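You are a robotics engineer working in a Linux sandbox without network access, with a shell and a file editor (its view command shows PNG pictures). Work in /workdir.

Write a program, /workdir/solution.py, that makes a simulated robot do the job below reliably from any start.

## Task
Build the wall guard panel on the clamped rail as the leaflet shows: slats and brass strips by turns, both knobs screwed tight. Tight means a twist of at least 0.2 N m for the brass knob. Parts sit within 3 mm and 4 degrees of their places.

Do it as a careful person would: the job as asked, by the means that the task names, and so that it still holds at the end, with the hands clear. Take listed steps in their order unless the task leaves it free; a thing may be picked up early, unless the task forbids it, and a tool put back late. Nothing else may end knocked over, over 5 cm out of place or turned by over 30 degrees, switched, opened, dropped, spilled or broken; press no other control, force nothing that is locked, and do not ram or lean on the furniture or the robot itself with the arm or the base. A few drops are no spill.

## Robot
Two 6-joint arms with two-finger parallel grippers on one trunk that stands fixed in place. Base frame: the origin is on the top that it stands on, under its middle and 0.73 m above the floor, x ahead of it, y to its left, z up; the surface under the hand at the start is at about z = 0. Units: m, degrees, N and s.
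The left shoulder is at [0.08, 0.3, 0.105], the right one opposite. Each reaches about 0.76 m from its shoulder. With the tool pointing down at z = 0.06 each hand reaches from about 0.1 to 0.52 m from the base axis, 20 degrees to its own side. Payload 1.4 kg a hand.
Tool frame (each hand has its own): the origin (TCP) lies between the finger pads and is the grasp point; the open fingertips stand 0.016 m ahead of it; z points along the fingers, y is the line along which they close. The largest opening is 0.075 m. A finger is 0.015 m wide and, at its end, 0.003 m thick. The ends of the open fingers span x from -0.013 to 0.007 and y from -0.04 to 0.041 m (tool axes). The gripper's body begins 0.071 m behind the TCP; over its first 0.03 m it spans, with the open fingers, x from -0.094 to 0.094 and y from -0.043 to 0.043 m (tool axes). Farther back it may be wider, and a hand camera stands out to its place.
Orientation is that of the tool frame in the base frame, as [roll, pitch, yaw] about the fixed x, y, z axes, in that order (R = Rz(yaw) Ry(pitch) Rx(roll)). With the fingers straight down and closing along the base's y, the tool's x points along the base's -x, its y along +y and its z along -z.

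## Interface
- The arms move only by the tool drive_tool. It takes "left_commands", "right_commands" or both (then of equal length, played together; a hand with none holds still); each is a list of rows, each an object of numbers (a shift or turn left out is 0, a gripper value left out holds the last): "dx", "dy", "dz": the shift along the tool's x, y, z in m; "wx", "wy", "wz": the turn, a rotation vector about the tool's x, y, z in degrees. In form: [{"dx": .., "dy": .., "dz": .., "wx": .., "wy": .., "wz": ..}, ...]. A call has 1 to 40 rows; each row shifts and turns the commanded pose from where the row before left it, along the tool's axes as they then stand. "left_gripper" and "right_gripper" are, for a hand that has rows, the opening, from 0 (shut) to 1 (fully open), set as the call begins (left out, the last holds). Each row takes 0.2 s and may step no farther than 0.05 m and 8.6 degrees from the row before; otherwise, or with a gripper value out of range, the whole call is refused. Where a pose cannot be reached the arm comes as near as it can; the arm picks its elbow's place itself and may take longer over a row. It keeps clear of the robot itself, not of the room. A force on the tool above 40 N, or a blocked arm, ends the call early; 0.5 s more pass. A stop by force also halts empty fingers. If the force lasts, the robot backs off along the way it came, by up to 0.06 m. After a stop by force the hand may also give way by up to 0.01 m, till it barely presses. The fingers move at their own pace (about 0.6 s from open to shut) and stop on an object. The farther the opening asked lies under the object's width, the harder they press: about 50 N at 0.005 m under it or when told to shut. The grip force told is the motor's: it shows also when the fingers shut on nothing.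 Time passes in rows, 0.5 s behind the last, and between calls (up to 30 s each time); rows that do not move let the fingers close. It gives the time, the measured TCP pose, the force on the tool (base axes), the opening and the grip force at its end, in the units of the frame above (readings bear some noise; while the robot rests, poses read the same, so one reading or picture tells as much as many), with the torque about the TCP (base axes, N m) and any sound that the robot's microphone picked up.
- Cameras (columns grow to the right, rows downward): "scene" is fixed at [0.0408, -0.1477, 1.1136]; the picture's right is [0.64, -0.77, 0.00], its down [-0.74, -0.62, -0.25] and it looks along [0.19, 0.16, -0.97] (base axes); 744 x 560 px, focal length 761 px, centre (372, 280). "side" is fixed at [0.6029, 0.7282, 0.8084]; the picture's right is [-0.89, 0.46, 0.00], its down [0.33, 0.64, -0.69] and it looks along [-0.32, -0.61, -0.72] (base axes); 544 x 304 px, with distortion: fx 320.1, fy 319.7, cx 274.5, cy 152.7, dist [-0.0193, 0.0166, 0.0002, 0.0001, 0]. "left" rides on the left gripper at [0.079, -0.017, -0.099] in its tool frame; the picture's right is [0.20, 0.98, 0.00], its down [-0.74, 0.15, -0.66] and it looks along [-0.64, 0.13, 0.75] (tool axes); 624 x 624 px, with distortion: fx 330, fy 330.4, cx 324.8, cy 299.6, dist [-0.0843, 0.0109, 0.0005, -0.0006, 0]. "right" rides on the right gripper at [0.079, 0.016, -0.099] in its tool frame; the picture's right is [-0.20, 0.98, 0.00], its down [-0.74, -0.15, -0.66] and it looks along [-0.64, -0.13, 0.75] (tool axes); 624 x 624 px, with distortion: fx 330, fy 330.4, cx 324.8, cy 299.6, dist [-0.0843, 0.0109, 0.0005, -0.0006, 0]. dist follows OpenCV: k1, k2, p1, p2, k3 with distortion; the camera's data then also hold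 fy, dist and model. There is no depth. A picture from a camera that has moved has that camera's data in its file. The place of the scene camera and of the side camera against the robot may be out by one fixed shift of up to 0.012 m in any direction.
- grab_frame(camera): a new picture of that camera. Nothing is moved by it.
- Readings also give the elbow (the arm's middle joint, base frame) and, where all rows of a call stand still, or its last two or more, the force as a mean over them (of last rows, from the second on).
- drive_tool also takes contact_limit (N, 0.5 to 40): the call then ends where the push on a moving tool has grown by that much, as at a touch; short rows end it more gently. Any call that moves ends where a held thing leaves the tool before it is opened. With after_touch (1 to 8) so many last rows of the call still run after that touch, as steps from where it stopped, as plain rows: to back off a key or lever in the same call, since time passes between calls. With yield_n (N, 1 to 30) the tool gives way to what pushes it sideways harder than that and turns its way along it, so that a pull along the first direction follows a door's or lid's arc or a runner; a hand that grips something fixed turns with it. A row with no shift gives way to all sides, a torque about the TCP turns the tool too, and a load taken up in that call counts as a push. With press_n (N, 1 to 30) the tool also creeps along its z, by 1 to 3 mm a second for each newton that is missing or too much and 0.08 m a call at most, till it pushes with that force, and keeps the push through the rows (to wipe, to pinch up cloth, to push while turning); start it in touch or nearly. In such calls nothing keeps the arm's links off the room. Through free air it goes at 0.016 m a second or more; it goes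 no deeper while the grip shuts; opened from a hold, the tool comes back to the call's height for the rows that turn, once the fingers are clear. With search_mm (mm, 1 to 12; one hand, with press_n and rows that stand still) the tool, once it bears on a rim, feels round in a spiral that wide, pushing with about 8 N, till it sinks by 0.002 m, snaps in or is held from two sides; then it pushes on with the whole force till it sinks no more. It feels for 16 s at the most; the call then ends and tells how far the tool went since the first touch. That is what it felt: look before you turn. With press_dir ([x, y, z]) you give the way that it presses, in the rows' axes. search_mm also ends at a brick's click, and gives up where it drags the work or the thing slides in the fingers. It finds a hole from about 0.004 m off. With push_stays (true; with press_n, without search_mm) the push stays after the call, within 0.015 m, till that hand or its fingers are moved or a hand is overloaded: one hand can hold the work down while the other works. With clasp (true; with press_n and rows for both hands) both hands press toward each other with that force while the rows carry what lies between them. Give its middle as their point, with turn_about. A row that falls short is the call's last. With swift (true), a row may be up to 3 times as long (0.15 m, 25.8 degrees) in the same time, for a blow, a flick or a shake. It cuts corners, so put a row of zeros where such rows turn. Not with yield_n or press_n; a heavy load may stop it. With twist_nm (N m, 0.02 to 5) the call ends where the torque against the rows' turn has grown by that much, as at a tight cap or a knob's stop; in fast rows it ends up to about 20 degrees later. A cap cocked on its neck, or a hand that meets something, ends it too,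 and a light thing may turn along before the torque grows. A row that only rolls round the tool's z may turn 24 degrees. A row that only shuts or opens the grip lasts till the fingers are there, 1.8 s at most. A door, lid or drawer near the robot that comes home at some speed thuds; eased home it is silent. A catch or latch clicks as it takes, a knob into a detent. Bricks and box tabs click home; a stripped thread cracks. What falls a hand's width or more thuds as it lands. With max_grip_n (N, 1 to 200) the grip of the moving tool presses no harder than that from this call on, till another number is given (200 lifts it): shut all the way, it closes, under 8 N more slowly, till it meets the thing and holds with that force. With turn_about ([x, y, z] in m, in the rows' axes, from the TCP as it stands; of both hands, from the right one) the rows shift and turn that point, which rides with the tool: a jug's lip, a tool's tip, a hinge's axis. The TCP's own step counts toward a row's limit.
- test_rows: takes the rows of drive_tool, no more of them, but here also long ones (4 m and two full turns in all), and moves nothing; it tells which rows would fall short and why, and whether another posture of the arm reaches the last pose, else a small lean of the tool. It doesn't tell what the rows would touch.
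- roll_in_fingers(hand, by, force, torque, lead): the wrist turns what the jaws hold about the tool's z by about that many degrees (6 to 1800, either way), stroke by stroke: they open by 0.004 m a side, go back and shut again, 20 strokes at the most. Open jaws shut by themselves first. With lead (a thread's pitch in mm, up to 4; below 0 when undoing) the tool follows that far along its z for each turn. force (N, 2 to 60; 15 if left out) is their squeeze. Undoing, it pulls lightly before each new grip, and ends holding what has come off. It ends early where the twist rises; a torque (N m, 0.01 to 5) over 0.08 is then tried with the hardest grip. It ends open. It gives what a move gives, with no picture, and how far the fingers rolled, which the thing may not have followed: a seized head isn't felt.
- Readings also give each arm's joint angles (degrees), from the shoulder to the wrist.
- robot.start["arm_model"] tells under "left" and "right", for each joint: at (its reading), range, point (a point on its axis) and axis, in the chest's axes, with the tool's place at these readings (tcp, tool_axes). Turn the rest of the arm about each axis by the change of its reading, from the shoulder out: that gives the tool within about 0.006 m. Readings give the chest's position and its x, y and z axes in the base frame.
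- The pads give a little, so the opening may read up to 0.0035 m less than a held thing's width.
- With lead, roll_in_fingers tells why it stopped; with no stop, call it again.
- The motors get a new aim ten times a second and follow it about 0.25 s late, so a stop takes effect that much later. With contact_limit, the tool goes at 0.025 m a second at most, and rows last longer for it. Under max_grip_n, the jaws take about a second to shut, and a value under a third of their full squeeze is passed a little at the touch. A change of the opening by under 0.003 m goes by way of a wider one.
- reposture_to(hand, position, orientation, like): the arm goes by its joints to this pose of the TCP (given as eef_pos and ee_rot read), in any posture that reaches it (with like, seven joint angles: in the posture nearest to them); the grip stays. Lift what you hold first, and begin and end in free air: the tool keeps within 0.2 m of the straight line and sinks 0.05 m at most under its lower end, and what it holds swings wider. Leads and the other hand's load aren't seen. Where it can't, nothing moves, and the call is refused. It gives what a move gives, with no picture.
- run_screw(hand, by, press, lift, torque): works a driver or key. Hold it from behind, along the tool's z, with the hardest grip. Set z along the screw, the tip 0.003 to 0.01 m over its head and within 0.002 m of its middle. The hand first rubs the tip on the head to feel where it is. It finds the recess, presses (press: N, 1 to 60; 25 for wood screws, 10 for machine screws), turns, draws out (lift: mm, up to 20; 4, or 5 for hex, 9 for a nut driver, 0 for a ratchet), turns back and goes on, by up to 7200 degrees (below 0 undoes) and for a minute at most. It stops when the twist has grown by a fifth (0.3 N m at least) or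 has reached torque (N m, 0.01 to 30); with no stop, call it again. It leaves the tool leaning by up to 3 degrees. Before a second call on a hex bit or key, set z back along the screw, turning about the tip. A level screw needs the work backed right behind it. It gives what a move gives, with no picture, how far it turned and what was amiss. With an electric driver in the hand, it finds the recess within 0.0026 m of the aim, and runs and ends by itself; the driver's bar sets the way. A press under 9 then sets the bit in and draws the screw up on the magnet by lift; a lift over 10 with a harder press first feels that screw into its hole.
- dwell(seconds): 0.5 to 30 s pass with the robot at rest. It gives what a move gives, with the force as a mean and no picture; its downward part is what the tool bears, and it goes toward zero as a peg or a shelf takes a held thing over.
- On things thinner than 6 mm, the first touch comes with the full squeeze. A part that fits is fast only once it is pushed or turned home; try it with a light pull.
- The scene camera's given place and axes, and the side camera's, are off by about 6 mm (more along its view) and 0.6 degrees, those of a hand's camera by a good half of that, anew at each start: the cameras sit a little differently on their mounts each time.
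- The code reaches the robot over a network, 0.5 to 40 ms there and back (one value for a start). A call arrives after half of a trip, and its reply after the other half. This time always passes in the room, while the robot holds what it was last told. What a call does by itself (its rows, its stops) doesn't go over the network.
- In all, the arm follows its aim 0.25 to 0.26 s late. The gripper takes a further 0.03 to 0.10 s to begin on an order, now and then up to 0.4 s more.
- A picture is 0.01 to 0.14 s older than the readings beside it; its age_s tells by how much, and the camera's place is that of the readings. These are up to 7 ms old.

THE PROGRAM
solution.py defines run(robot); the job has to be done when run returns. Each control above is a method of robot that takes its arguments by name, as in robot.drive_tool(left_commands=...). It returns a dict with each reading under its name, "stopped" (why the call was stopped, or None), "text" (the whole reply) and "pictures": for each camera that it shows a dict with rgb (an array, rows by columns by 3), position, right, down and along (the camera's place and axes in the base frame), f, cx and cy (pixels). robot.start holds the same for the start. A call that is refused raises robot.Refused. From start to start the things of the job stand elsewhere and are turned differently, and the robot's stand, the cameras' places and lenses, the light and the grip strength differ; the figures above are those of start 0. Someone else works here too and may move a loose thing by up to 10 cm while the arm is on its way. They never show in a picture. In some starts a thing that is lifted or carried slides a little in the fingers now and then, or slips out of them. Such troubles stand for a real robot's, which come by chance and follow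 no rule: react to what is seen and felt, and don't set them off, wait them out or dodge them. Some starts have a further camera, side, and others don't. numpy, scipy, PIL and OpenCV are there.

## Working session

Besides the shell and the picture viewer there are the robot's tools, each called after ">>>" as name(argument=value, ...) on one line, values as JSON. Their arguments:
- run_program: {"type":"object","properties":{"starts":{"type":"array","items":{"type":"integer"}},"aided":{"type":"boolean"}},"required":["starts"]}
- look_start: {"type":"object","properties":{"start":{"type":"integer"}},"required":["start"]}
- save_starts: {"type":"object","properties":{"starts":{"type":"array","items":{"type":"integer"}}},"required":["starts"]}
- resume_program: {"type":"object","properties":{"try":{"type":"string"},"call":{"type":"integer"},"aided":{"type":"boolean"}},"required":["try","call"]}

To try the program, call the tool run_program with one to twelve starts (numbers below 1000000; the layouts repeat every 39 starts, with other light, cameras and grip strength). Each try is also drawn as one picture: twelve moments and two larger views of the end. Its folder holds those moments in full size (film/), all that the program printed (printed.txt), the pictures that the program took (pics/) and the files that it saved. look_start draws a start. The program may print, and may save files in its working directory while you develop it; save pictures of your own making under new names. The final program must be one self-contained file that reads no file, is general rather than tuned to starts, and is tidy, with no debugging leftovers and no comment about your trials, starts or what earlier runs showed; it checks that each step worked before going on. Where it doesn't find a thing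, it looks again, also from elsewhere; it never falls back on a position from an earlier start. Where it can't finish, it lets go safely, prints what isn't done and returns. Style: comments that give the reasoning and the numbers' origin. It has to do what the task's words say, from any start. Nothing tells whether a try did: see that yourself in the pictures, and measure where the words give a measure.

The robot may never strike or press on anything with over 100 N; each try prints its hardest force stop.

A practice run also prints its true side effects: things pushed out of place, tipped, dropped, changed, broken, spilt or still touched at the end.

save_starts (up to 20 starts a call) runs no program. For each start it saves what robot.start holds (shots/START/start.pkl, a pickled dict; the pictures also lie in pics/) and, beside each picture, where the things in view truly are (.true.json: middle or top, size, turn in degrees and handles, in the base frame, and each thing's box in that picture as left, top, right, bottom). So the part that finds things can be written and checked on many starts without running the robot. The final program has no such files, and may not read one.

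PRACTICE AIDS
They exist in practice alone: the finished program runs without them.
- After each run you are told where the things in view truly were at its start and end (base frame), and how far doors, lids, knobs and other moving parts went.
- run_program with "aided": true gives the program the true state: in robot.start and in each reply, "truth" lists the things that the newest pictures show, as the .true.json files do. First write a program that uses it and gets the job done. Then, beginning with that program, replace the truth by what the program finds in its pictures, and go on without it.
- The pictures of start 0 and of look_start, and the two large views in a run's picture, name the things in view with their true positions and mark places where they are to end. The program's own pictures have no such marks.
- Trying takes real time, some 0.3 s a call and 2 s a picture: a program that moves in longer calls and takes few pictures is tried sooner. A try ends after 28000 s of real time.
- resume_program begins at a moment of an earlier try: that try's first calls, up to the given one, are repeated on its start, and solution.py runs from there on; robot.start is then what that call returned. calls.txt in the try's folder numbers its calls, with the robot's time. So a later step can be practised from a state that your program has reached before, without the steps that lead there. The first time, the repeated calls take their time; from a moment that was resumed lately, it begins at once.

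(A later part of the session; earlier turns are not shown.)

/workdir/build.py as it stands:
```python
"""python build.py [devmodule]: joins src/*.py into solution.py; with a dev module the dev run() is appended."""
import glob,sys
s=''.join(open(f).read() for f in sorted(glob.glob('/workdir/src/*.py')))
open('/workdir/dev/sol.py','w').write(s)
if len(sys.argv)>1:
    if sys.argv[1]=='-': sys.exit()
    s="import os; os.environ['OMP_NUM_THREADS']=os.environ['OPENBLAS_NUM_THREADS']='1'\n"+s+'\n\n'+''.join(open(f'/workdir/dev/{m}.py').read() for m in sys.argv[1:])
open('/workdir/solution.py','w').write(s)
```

```bash
cd /workdir && wc -l src/*.py dev/x2.py build.py && cat src/70_job.py
```

```text
   106 src/10_base.py
   184 src/20_shapes.py
   286 src/30_vision.py
   192 src/35_search.py
   289 src/40_arm.py
   133 src/50_space.py
   307 src/55_plan.py
   236 src/60_bench.py
    73 src/65_choose.py
   402 src/70_job.py
    35 dev/x2.py
     8 build.py
  2251 total


# ------------------------------------------------------------------------------- handling a part

PAD_GIVE = 0.85 * MM        # what the opening reads less than the width of a gripped part


class Hands(Tactics):
    """Carries out a plan."""

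    def post_observer(self, plan):
        """Puts the idle arm where it is out of the way and sees the part as it goes in."""
        arm, route = plan.arm, plan.route
        points = apply(route.poses[0], route.marks)
        hover = arm.solve(route.poses[0] @ plan.grasp)
        eye = (arm.tool(hover) @ arm.camera.seat)[:3, 3]
        known = np.diag(np.array([4, 4, 1.5]) ** -2.0) / MM ** 2 + 0.1 * sightlines(eye, points)
        busy = np.concatenate([bulky(arm.balls(plan.postures(), plan.opening))[:, ::2].reshape(-1, 4),
                               carry(np.r_[route.poses, [plan.part.T]], ball_chain(plan.part.kind)).reshape(-1, 4)])
        observer = self.other(arm)
        self.go_to_any(observer, self.vantages(observer, points, known, busy, arm.balls(hover, plan.width)))

    def take(self, plan):
        """Checks from just above that the part is still there, and grips it. Returns whether it holds it."""
        arm, part = plan.arm, plan.part
        arm.grip(plan.opening)
        self.travel(arm, plan.postures()[0])
        before, views = part.T, [self.picture(arm.camera)]
        seen = self.measure(part, spread([0.3 * DEG, 0.3 * DEG, 1.5 * DEG], [2 * MM, 2 * MM, 0.5 * MM]), views)
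        note('take', plan, part.detail, offset(part.T, before), views)
        if not seen or norm(part.T[:3, 3] - before[:3, 3]) > 6 * MM:
            raise Setback(f'the {part.kind.name} is not where it was')
        learn(views)
        poses = pick_poses(part.T @ plan.grasp)
        arm.glide(poses[:2])
        arm.home_in(poses[2], MM, 1.5 * MM)
        arm.grip(0)
        note('grip', arm)
        arm.load, arm.hold, plan.origin = part, inv(arm.tool()) @ part.T, part.T
        width = arm.opening + PAD_GIVE
        if abs(width - plan.width) < (MM if part.kind is STRIP else 3 * MM):
            return True
        self.let_go(arm, max(width, plan.width))
        if part.kind is not STRIP or abs(width + plan.width - 2 * STRIP.half[1:].sum()) > MM:
            raise Setback(f'the fingers do not find the {part.kind.name}')
        part.T = part.T @ spin('x', 90 * DEG)       # it lies on its other face
        return False

    def bring(self, arm, T):
        """Takes the load to a roomy place near the pose T, and measures it there, since it may have slid on the
        way. If need be, the other arm steps aside meanwhile."""
        tool, carried = T @ inv(arm.hold), carry(arm.hold, ball_chain(arm.load.kind))
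        ways = [arm.solve(np.r_[[start], between(start, tool)]) for start in
                shift([0, -0.025, -0.035, 0, 0], 0, [0.03, 0.025, 0, 0.015, 0]) @ tool]
        gaps = [(self.space(arm).clearance(way, arm.opening, carried), way[0]) for way in ways if arm.leeway(way).min() > 0]
        goals = [goal for gap, goal in sorted(gaps, key=lambda pair: -pair[0][0]) if gap.min() > min(gap[-1] - MM, 3 * MM)]
        try:
            self.go_to_any(arm, goals)
        except NoWay:
            observer, post = self.other(arm), self.other(arm).q
            self.park(observer)
            self.go_to_any(arm, goals)
            with suppress(NoWay):
                self.travel(observer, post)
        self.measure_load(arm)

    def measure_load(self, arm):
        """Finds how the part sits in the fingers, from the hand's own camera and the others."""
        views = [self.picture(camera) for camera in (arm.camera, self.other(arm).camera, self.fixed[0])]
        part, tool = arm.load, arm.tool()
        part.T = tool @ arm.hold
        before = part.T  # dev
        # Between the pads it can slide, and turn about the line of closing, far more than anything else.
        to_part = linalg.block_diag(tool[:3, :3], tool[:3, :3])
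        to_part[3:, :3] = np.cross(tool[:3, :3].T, part.T[:3, 3] - tool[:3, 3]).T
        doubt = to_part @ spread(np.array([1, 4, 1]) * DEG, np.array([4, 1.5, 4]) * MM) @ to_part.T
        seen = self.measure(part, doubt, views)
        note('load', arm, part.detail, offset(part.T, before), views)
        if not seen:
            raise NotSeen(f'the {part.kind.name} is not seen in the fingers')
        arm.hold = inv(tool) @ part.T

    def check_hold(self, plan):
        """If the part has slid in the fingers, the hand has another way to go, and that has to be free too."""
        arm, slid = plan.arm, offset(inv(plan.arm.hold), plan.grasp)
        if norm(slid[:3]) > 5 * DEG or norm(slid[3:]) > 5 * MM:
            q = arm.solve(plan.route.poses[:plan.last + 1] @ inv(arm.hold))
            if arm.leeway(q).min() < 0 or self.space(arm).clearance(q, plan.width + 3 * MM).min() < -1.5 * MM:
                raise Setback(f'the {plan.part.kind.name} has slid in the fingers')

    def line_up(self, arm, T, marks):
        """Moves and measures by turns until the marks of the held part are where the pose T puts them."""
        miss = np.inf
        for _ in range(5):
            arm.home_in(T @ inv(arm.hold), 0.6 * MM, 2.5 * MM, apply(arm.hold, marks))
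            if miss < 3 * MM:       # a correction so small needs no further look
                return
            self.measure_load(arm)
            miss = norm((apply(arm.load.T, marks) - apply(T, marks)) * [1, 1, 0.5]).max()
            note('lined', apply(arm.load.T, marks) - apply(T, marks))

    def enter(self, arm, route, aside):
        """Takes the part through the route's gates, aiming so far aside. The wrist is soft, so a mark that
        misses its hole just stays up on the rim. Returns whether all went in."""
        start, poses = 0, shift(*aside) @ route.poses
        for number, gate in enumerate(route.gates):
            self.line_up(arm, poses[start], route.marks[number:])
            for T in poses[start + 1:gate + 1]:
                arm.glide([T @ inv(arm.hold)], 0.02, free=False)
                note('entry', offset(arm.tool(), T @ inv(arm.hold)), arm)
            self.measure_load(arm)
            miss = route.miss(arm.load.T, gate)[:None if gate == route.gates[-1] else 1]
            note('in', miss)
            if norm(miss[:, :2]).max() > 4.5 * MM or miss[:, 2].max() > 6 * MM:
                return False
            start = gate
        return True

    def lower(self, arm, plan):
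        """Takes the part down its guides, in steps that grow while it follows. Where it hangs, it is lifted a
        little and tried a bit to one side, since the wrist is too soft to slide it under load. Returns
        whether it is far enough down to be let go."""
        route = plan.route

        def height(number):
            return route.miss(arm.tool() @ arm.hold, number)[:, 2].max()

        if arm.load.kind is STILE:
            arm.grip(0, 7)      # held lightly, it can swivel in the fingers instead of wedging on the rod
        stride, stalls, lever = 0.012, 0, max(arm.load.kind.half[0], 0.04)
        while stalls < 7 and (left := height(plan.last)) > (7 if stalls else 3) * MM:
            aside = RANDOM.uniform(-2.5, 2.5, 6) * MM * [0, 0, 1 / lever, 1, 1, 0] * (stalls > 0)
            heights = [left + 2 * MM] * (stalls > 0) + [max(left - stride, -2 * MM)]
            arm.glide(shift(z=heights) @ nudge(route.poses[plan.last], aside) @ inv(arm.hold), 0.04, free=False)
            note('down', offset(arm.tool(), shift(z=heights[-1]) @ route.poses[plan.last] @ inv(arm.hold)), arm, height(plan.last) / MM + 0.04, stalls)
            follows = left - height(plan.last) > 0.3 * min(stride, left)
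            stride, stalls = (min(1.6 * stride, 0.03), 0) if follows else (0.012, stalls + 1)
        return stalls < 7 or height(route.gates[-1]) < -4 * MM

    def insert(self, arm, plan):
        """Tries until the part goes in, each time a little more beside the aim, in case that is off."""
        route = plan.route
        for attempt in range(7):
            if self.enter(arm, route, RANDOM.normal(0, 0.25 * MM * attempt, 2)) and self.lower(arm, plan):
                return
            arm.grip(0)
            arm.glide([route.poses[0] @ inv(arm.hold)], 0.03, free=False)
        raise Setback(f'the {arm.load.kind.name} does not go in')

    def start_thread(self, arm, route):
        """Sets the knob on the rod's tip and turns it under a light push, until a light pull shows that it is fast."""
        for attempt in range(6):
            poses = shift(*RANDOM.normal(0, 0.3 * MM * attempt, 2)) @ route.poses
            self.line_up(arm, poses[0], route.marks)
            tools = shift(z=-(7 + 2 * attempt) * MM) @ poses[1:] @ inv(arm.hold)
            arm.glide(tools[:1], 0.02, free=False)
            note('tip', offset(arm.tool(), tools[0]), arm)
            self.measure_load(arm)  # dev
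            note('on', route.miss(arm.load.T, 1), arm.load.T[:2, 2] / DEG * MM)
            arm.glide(tools[1:], 0.06, free=False)
            note('turn', offset(arm.tool(), tools[-1]), arm)
            self.measure_load(arm)  # dev
            note('on', route.miss(arm.load.T, 1), arm.load.T[:2, 2] / DEG * MM)
            low = arm.tool()
            arm.glide([shift(z=0.012) @ low], 0.02, free=False)
            note('pull', offset(arm.tool(), low), arm)
            self.measure_load(arm)
            note('on', route.miss(arm.load.T, 1), arm.load.T[:2, 2] / DEG * MM)
            if route.miss(arm.load.T, 1)[0, 2] < 2 * MM:
                arm.glide([low], 0.02, free=False)
                return
        raise Setback('the knob does not take the thread')

    def set_down(self, arm, T):
        arm.home_in(shift(z=5 * MM) @ T @ inv(arm.hold), 1.5 * MM, 3 * MM)
        arm.glide([T @ inv(arm.hold)], 0.02, free=False)
        note('set', offset(arm.tool(), T @ inv(arm.hold)), arm)

    def let_go(self, arm, width):
        """Opens the fingers as far as there is room, and draws the hand away, straight back or straight up.
        The part may stay where it was held, as on the lower finger of a level hand, and must not be taken along."""
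        tool, space = arm.tool(), self.space(arm)
        openings = width + np.array([10, 7, 3.5]) * MM
        arm.grip(openings[np.argmax(np.minimum(space.clearance(np.tile(arm.q, (3, 1)), openings), MM))])
        if arm.load:
            space.bodies += [arm.load, Body(arm.load.kind, tool @ arm.hold)]
        arm.load = None
        ends = [tool @ shift(z=-0.05), tool @ shift(z=-0.03), shift(z=max(0.04, 0.195 - tool[2, 3])) @ tool, shift(z=0.03) @ tool]
        ways = [arm.solve(between(tool, end)) for end in ends]
        gaps = [space.clearance(way, arm.opening) - (arm.leeway(way).min() < -DEG) for way in ways]
        with suppress(NoWay):
            arm.glide([ends[np.argmax([4 * gap.min() + gap[-1] for gap in gaps])]], 0.06)

    def release(self, plan):
        """Lets go, and looks whether the part is at the end of its route or has stayed higher up."""
        arm, part, route = plan.arm, plan.part, plan.route
        places = [route.poses[-1], arm.tool() @ arm.hold]
        part.T, part.staged = places[0], True
        self.let_go(arm, plan.width)
        views = [self.picture(camera) for camera in (arm.camera, self.other(arm).camera)]
        for part.T in places:
            seen = self.measure(part, part.doubt(2 * MM, 2 * MM), views)
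            note('seat', arm, part.detail, offset(part.T, route.poses[-1]), views)
            if seen:
                return
        raise Setback(f'the {part.kind.name} is not seen where it was put')

    def carry_out(self, plan):
        arm, part, route = plan.arm, plan.part, plan.route
        self.post_observer(plan)
        if not self.take(plan):
            return
        if route.guides(part.T):
            self.lower(arm, plan)
        else:
            arm.glide(pick_poses(arm.tool())[3:])
            self.bring(arm, route.poses[0])
            self.check_hold(plan)
            if isinstance(route, KnobRoute):
                self.start_thread(arm, route)
            elif route.builds:
                self.insert(arm, plan)
            else:
                self.set_down(arm, route.poses[-1])
        self.release(plan)

    def resting_place(self, arm, origin):
        """Where the load can be set down as it is now held: where it came from, or else on the nearest bare spot.
        If it has turned in the fingers so that the hand is in the way, it has to drop the last bit."""
        space = Space(arm, self.obstacles(arm.load))
        places = free_places(space, arm.load, self.jig)
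        places = np.r_[[origin], places[np.argsort(norm(places[:, :3, 3] - arm.tool()[:3, 3]))]]
        for drop in np.array([0, 5, 12, 30, 70]) * MM:
            q = arm.solve(pick_poses(shift(z=drop) @ places @ inv(arm.hold)))
            for k in np.nonzero(arm.leeway(q).min(1) > 2 * DEG)[0][:200]:
                if space.clearance(q[k], arm.opening + 8 * MM).min() > 0:
                    return shift(z=drop) @ places[k]
        raise NoWay(f'the {arm.name} arm finds no place for the {arm.load.kind.name}')

    def free_hand(self, plan):
        """After a setback: sets the part down, unless it is in its guides or has slipped out."""
        arm, part = plan.arm, plan.part
        arm.grip(0)
        part.T = arm.tool() @ arm.hold
        if arm.opening < min(part.kind.half):
            part.T, arm.load = plan.origin, None
        elif not plan.route.guides(part.T):
            with suppress(NoWay):
                arm.glide([shift(z=0.015) @ arm.tool()], 0.03, free=False)
            with suppress(NotSeen):
                self.measure_load(arm)
            place = self.resting_place(arm, plan.origin)
            with suppress(NotSeen):
                self.bring(arm, shift(z=0.02) @ place)
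            self.set_down(arm, place)
            part.T = place
        self.let_go(arm, arm.opening + PAD_GIVE)


# ------------------------------------------------------------------------------------- screwing

class Screwing(Hands):
    """No hand can point straight down at the height of the knobs, so they are turned by a leaning hand that
    swings round the rod, stroke by stroke."""

    OPEN = 2 * KNOB.half[0] + 12 * MM

    def longest_stroke(self, knob, seat):
        """The arm, and its postures every 4 degrees along the longest clockwise stroke that it has room for."""
        options = []
        for arm in self.arms:
            for lean in np.array([30, 40, 50, 60]) * DEG:
                # The fingertips' lowest corners pass the rod by 3 mm, 3.5 mm above the rail.
                tools = (seat @ spin('z', np.arange(270, -270, -4) * DEG) @ shift(3 * MM, 0, 3.5 * MM)
                         @ spin('y', np.pi - lean) @ shift(-7 * MM, 0, -16 * MM))
                q = arm.solve(tools)
                free = (arm.leeway(q) > 6 * DEG) & (arm.leeway(arm.solve(shift(z=0.03) @ tools)) > 0)
                free[free] = Space(arm, self.obstacles(knob)).clearance(q[free], self.OPEN) > 0.5 * MM
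                runs, count = ndimage.label(free)
                options += [((runs == k).sum() * 4 * DEG - lean, arm, q[runs == k]) for k in range(1, count + 1)]
        return max(options, key=lambda option: option[0])[1:]

    def screw(self, knob):
        side = np.sign((inv(self.jig.T) @ knob.T)[1, 3])
        seat = self.jig.T @ shift(0, side * ROD, RAIL_TOP)
        arm, stroke = self.longest_stroke(knob, seat)
        note('screw', arm, len(stroke) * 4 - 4, str(stroke[[0, -1]] / DEG))
        observer, tools = self.other(arm), arm.tool(stroke)
        busy = bulky(arm.balls(np.r_[stroke[::3], arm.solve(shift(z=0.03) @ tools[::3])], self.OPEN))[:, ::2].reshape(-1, 4)
        self.go_to_any(observer, self.vantages(observer, knob.T[None, :3, 3], np.diag([1, 1, 0.05]) / MM ** 2, busy,
                                               arm.balls(stroke[0], self.OPEN)))
        arm.grip(self.OPEN)
        self.travel(arm, arm.solve(shift(z=0.03) @ tools[0]))
        arm.home_in(tools[0], MM, 1.5 * MM)

        def twist():
            return round(float(arm.torque[2] + np.cross(arm.tool()[:3, 3] - seat[:3, 3], arm.force)[2]), 2)

        try:
            high = 0
            for number in range(40):
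                if number % 4 == 0 or high:
                    views = [self.picture(camera) for camera in (arm.camera, observer.camera)]
                    self.measure(knob, spread(0.5 * DEG, [0.5 * MM, 0.5 * MM, 2 * MM]), views)
                    note('knob', knob.detail, knob.T[:3, 3] - seat[:3, 3] - [0, 0, KNOB.half[2]], views)
                if high > 1:
                    break
                arm.grip(0, 10)
                first = twist(), arm.opening
                arm.follow(stroke[1:], 0.2, False, 4 * MM)
                note('turn', number, str(first[0]), first[1], str(twist()), offset(arm.tool(), tools[-1]), arm)
                high += abs(twist()) > 0.2
                arm.grip(self.OPEN)
                idle = twist()
                arm.follow(stroke[-2::-1], 0.2, True, 4 * MM)
                note('back', str(idle), str(twist()), offset(arm.tool(), tools[0]))
            self.experiment(arm, stroke, twist)
        finally:
            self.let_go(arm, 2 * KNOB.half[0])


# -------------------------------------------------------------------------------------- the job

class Job(Screwing):
    """The steps of the leaflet."""

    plan = None

    def built(self, *kinds):
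        return [part for part in self.parts if part.built and part.kind in kinds]

    def next_step(self):
        """The kind of part that is due, and routes(arm), its ways in; None when the panel is finished."""
        def on_free_rods(kind, routes):
            taken = [np.sign((inv(self.jig.T) @ part.T)[1, 3]) for part in self.built(kind)]
            return kind, lambda arm: [route for side in (1, -1) if side not in taken for route in routes(self.jig, side)]

        bars = self.built(SLAT, STRIP)
        if len(self.built(STILE)) < KIT[STILE]:
            return on_free_rods(STILE, stile_routes)
        if len(bars) < KIT[SLAT] + KIT[STRIP]:
            kind, height = (SLAT, STRIP)[len(bars) % 2], FOOT + sum(2 * bar.kind.half[2] for bar in bars)
            return kind, lambda arm: bar_routes(self.jig, kind, height, arm.side)
        if not self.built(RAIL):
            return RAIL, lambda arm: rail_routes(self.jig, arm.side)
        if len(self.built(KNOB)) < KIT[KNOB]:
            return on_free_rods(KNOB, knob_routes)
        return None

    def advance(self, kind, routes):
        """Ticks the step off if its part is seen in its place; else makes the next move towards that."""
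        for part in self.loose(kind):
            if any(route.seats(part.T) for route in routes(self.arms[0])):
                if kind is KNOB:
                    self.screw(part)
                part.built = True
                if kind is STILE and self.missing():        # a stile that lay on its side may have hidden something
                    self.look_again()
                return
        if not self.loose(kind):
            raise Setback(f'no {kind.name} is found')
        # A knob's tilt is seen to about 5 degrees; one that leans on an edge is tilted by more than 8.
        for knob in self.loose(KNOB):
            if knob.T[2, 2] > np.cos(8.5 * DEG):
                knob.T = shift(*knob.T[:3, 3])
        self.plan = (self.rescue() if len(self.built(*KIT)) < 3 else None) or self.choose(kind, routes)
        if self.plan is None:
            raise Setback(f'there is no way to put a {kind.name} in')
        self.plan.part.mishaps.append((self.plan.arm, self.plan.grasp))     # struck out below if all goes well
        self.carry_out(self.plan)
        self.plan.part.mishaps, self.plan = [], None

    def recover(self):
        """Gets back to empty hands and to knowing where everything is. A part that slipped may be in its place."""
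        if self.plan and self.plan.arm.load:
            self.free_hand(self.plan)
        self.look_again([Body(self.plan.part.kind, self.plan.route.poses[-1])] if self.plan else [])
        self.plan = None

    def work(self):
        """Goes through the steps. After a setback, and whenever five moves in a row have got nowhere, it clears
        its hands and looks at everything again. Returns whether all is done."""
        upset, fruitless = False, 0
        while fruitless < 14:
            count = len(self.built(*KIT))
            try:
                if upset:
                    self.recover()
                    snapshot(self)  # dev
                step = self.next_step()
                if step is None:
                    return True
                self.advance(*step)
                snapshot(self)  # dev
                upset = False
            except (Setback, self.robot.Refused) as setback:
                print('Setback:', setback)
                upset = True
                self.on_setback()  # dev
            fruitless = 0 if len(self.built(*KIT)) > count else fruitless + 1
            upset = upset or fruitless % 6 == 5
        return False
```

```bash
cd /workdir && cat src/60_bench.py
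```

```text
# ------------------------------------------------------------------------- looking and travelling

# Postures (degrees, for the left arm) that keep the whole arm above the tallest thing on the bench, even
# with 9 degrees of error in the wrist. The survey turns every joint widely, as the calibration needs.
LIFTED, PARKED = (0, 18, 58, 80, 0, 0), (0, -36, 92, 76, 0, 0)
SURVEY = [(-21, -41, 101, 81, 11, -19), (-15, -45, 109, 80, 23, -79), (10, -30, 83, 78, 1, -105),
          (8, -18, 71, 79, -8, -95), (-4, 29, 58, 78, 51, -89), (-48, 10, 65, 81, 11, -94),
          (-43, -10, 89, 70, -39, -90), (-6, -14, 110, 14, 56, 110), (-47, -5, 84, 81, -22, 93),
          (-41, -11, 104, 82, -56, 107), (-24, -33, 115, 74, -52, 63)]


def sightlines(eyes, points):
    """What a look from each eye tells about each point: the inverse covariance of its position. Across
    the line of sight it is good to about 0.4 mm and a pixel, along it not at all."""
    lines = points - eyes[..., None, :]
    error = 0.4 * MM + norm(lines) / 330
    return (np.eye(3) - unit(lines)[..., None] * unit(lines)[..., None, :]) / error[..., None, None] ** 2


class Bench:
    """The robot and what it knows of the things before it."""

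    def __init__(self, robot):
        self.robot = robot
        self.arms = [Arm(robot, name) for name in ('left', 'right')]
        self.fixed = [Camera(name, picture) for name, picture in robot.start['pictures'].items()
                      if name not in ('left', 'right')]
        self.jig, self.furniture, self.parts = None, [], []

    def other(self, arm):
        return self.arms[arm is self.arms[0]]

    def visible(self):
        return [self.jig] + self.parts

    def loose(self, kind=None):
        return [part for part in self.parts if kind in (None, part.kind) and not part.built]

    def missing(self):
        """How many parts of which kinds have no known place."""
        counts = {kind: count - sum(part.kind is kind for part in self.parts) for kind, count in KIT.items()}
        return {kind: count for kind, count in counts.items() if count > 0}

    def obstacles(self, but=None):
        return [body for body in self.visible() + self.furniture if body is not but]

    def space(self, arm, but=None):
        other = self.other(arm)
        held = [] if other.load is None else [carry(other.tool() @ other.hold, ball_chain(other.load.kind))]
        return Space(arm, self.obstacles(but or arm.load), np.concatenate([bulky(other.balls())] + held))

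    def picture(self, camera):
        picture = self.robot.grab_frame(camera=camera.name)['pictures'][camera.name]
        for arm in self.arms:
            if arm.camera is camera:
                arm.reading = camera_pose(picture) @ inv(camera.seat)
        view = View(camera, picture)
        view.readings = [(arm.reading, arm.opening) for arm in self.arms]
        self.mask(view)
        return view

    def mask(self, view):
        arms = [arm.balls(arm.posture(reading), opening)[SEEN_BY_ITSELF if arm.camera is view.camera else slice(None)]
                for arm, (reading, opening) in zip(self.arms, view.readings)]
        view.hide(np.concatenate([MAST_BALLS] + arms))

    def survey(self):
        """Pictures of the whole bench from all cameras. The arms begin and end parked."""
        views = [self.picture(camera) for camera in self.fixed]
        for arm in self.arms:
            for posture in map(arm.mirror, SURVEY + [PARKED]):
                if self.jig is None:
                    with suppress(Setback):     # a wrist whose zero is far off may meet its stop
                        arm.follow([posture], 0.25)
                elif arm.leeway(posture[None]) > 0 and self.space(arm).clearance(posture, arm.opening) > 0.01:
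                    with suppress(NoWay):
                        self.travel(arm, posture)
                views.append(self.picture(arm.camera))
        return views

    def begin(self):
        """Finds the rail, the errors of arms and cameras, and the parts."""
        for arm in self.arms:
            with suppress(Setback):
                arm.follow([arm.mirror(LIFTED), arm.mirror(PARKED)], 0.2)
        views = self.survey()
        self.jig = jig = find_jig(views[:len(self.fixed)])
        for camera in self.fixed + [arm.camera for arm in self.arms]:
            aim_roughly([view for view in views if view.camera is camera], jig)
        for reaches in ((10, 6), (5, 3)):
            align(views, {jig: spread([1e-5, 1e-5, 3 * DEG], [0.02, 0.02, 1e-5])}, [jig], reaches)
            learn(views)
            for view in views:
                self.mask(view)
        self.furnish()
        self.search(views)
        # With the parts as further landmarks, the calibration gets its final form.
        for reaches in ((5, 3), (3,)):
            left_over = align(views, {part: part.doubt(2 * MM, 2 * MM) for part in self.parts}, self.visible(), reaches, [jig])
            learn(views, left_over if len(reaches) == 1 else None)

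    def furnish(self):
        """The leaflet leans back from a line 115 mm behind the rail."""
        T = self.jig.T
        self.furniture = [Body(TABLE, T), Body(ROOM, T), Body(LEAFLET, T @ shift(0.115) @ spin('y', 35 * DEG))]

    def placed(self, views):
        """The views, aligned with all that is known."""
        if views:
            align(views, {}, self.visible(), (5, 3), self.visible())
        return views

    def look_again(self, hints=()):
        """Surveys the bench anew, and searches for the parts that are no longer where they were."""
        for arm in self.arms:
            self.park(arm)
        views = self.placed(self.survey())
        gone = [part for part in self.loose() if not settle(views, part, self.visible(), [part.T])]
        note('again', *[(part.kind.name, part.detail) for part in gone], '|', *[part.detail for part in self.loose()])
        self.parts = [part for part in self.parts if part not in gone]
        self.search(views, list(hints) + gone)

    def search(self, views, hints=()):
        """Looks for the missing parts, first at the hinted places. While that leaves some, it takes more pictures."""
        for looks_left in (2, 1, 0):
            for hint in hints:
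                part = Body(hint.kind, hint.T)
                if part.kind in self.missing() and settle(views, part, self.visible() + [part], [part.T]):
                    self.parts.append(part)
            found, doubtful = find_parts(views, self.jig, self.visible(), self.missing()) if self.missing() else ([], [])
            self.parts += found
            note('found', len(self.parts), *[(p.kind.name, (p.T[:3, 3] * 1000).round().tolist(), p.all, p.detail) for p in found], len(doubtful))
            if not self.missing() or not looks_left:
                return
            spots = apply(self.jig.T, RANDOM.uniform([-0.3, -0.42, 0.01], [0.12, 0.42, 0.01], (12, 3)))
            for body in doubtful + [hint for hint in hints if hint.kind in self.missing()]:
                spots = np.r_[spots, apply(body.T, body.kind.corners)]
            views += self.placed(self.look_closer(spots))

    def look_closer(self, spots):
        """Some pictures of these spots from new directions. The hands stay above any part that is not known."""
        views = []
        for arm in self.arms:
            known = np.eye(3) / 0.01 ** 2
            for _ in range(3):
                try:
                    self.go_to_any(arm, self.vantages(arm, spots, known, floor=0.17))
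                except NoWay:
                    break
                views.append(view := self.picture(arm.camera))
                known = known + sightlines(view.T[:3, 3], spots) * view.shows(apply(inv(view.T), spots))[1][:, None, None]
            self.park(arm)
        return views

    def park(self, arm):
        """Draws the arm back and up; where something is in the way of that, to some place near it."""
        postures = arm.mirror(PARKED) + np.r_[np.zeros((1, 6)), RANDOM.normal(0, 12 * DEG, (200, 6))]
        self.go_to_any(arm, postures[(arm.leeway(postures) > 0) & (arm.tool(postures)[:, 2, 3] > 0.28)
                                     & (self.space(arm).clearance(postures, arm.opening) > 0.015)])

    def travel(self, arm, goal):
        """Takes the arm, with its load, around all things to this posture."""
        carried = np.zeros((0, 4)) if arm.load is None else carry(arm.hold, ball_chain(arm.load.kind))
        way = self.space(arm).way(goal, arm.opening, carried)
        if way is None:
            raise NoWay(f'the {arm.name} arm finds no free way')
        for posture in way:
            arm.follow([posture], 0.22 if arm.load is None else 0.15, creep=MM if posture is way[-1] else 3 * MM)
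        if arm.load is not None:
            arm.load.T = arm.tool() @ arm.hold

    def vantages(self, arm, points, known, busy=np.zeros((0, 4)), screens=np.zeros((0, 4)), floor=0.0):
        """Postures from which the arm's camera adds most to what is known (inverse covariances) of these points,
        the best first. The arm keeps off the busy balls and its fingertips above the floor; the screens are
        balls that hide things."""
        view = arm.camera.blank_view(arm.hand(np.eye(4), arm.opening)[:-10])
        seat = arm.camera.true_seat(arm.camera.errors)
        q = random_postures(12000)
        q = np.r_[[arm.q], np.clip(arm.q + RANDOM.normal(0, 12 * DEG, (500, 6)), q.min(0), q.max(0)), q]
        eyes = arm.tool(q) @ seat
        seen = apply(inv(eyes), points)
        shown = view.shows(seen)[1] & (norm(seen) > 0.09) & (norm(seen[..., :2]) < 0.8 * seen[..., 2])
        useful = shown.any(1) & (eyes[:, 2, 3] > floor + 0.08) & (arm.tool(q)[:, 2, 3] > floor + 0.03)
        useful[useful] = arm.leeway(q[useful]) > 3 * DEG
        q, eyes, shown = q[useful], eyes[useful, :3, 3], shown[useful]

        def worth():
            gain = np.linalg.slogdet(known + sightlines(eyes, points) * shown[..., None, None])[1] - np.linalg.slogdet(known)[1]
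            return np.sqrt(np.maximum(gain, 0)).mean(1) * (1 - 0.03 * norm(q - arm.q))

        best = np.argsort(-worth())[:400]
        space = self.space(arm)
        best = best[Space(arm, space.bodies, np.r_[space.balls, busy]).clearance(q[best], arm.opening) > 0.02][:120]
        q, eyes, shown = q[best], eyes[best], shown[best]
        lines = eyes[:, None] - points
        steps = np.linspace(0.025, norm(lines), 25)[..., None]
        rays = np.concatenate([points + steps * unit(lines), np.full_like(steps, 2 * MM)], -1)
        shown &= gaps_around(rays, self.obstacles(self.other(arm).load), screens).min(0) > 0
        return q[np.argsort(-worth())]

    def go_to_any(self, arm, postures):
        """Travels to the first of the postures that there is a way to."""
        for posture in postures[:4]:
            with suppress(NoWay):
                if np.abs(posture - arm.q).max() > 0.5 * DEG:
                    self.travel(arm, posture)
                return
        raise NoWay(f'the {arm.name} arm finds no free way')

    def measure(self, part, doubt, views):
        """Aligns the part with these pictures, and searches more widely unless they agree with it well.
        Returns whether they show it; if not, its pose stays as it was."""
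        bodies, start = self.visible(), part.T

        def fit(T):
            part.T = T
            align(views, {part: doubt}, bodies, (12, 7, 4, 3), [body for body in bodies if body is not part])
            return agreement(views, part, bodies)

        edges = [Edges(view, [part], bodies) for view in views]
        share, near = fit(start), [thing.T for thing in [part] + views]
        if share < 0.84:
            change = climb(lambda draws, blur: sum(e.likeness(nudge(start, draws) @ inv(start), blur) for e in edges),
                           9 * doubt, np.geomspace(9, 2.5, 10), 400)
            # The wider the search, the better a chance match can get.
            wide = fit(nudge(start, change)) - 0.07
            note('wide', float(share), float(wide), part.detail, offset(part.T, start))
            if wide < share:
                for thing, T in zip([part] + views, near):
                    thing.T = T
            share = max(share, wide)
        if share < 0.66:
            part.T = start
        return share >= 0.66
```

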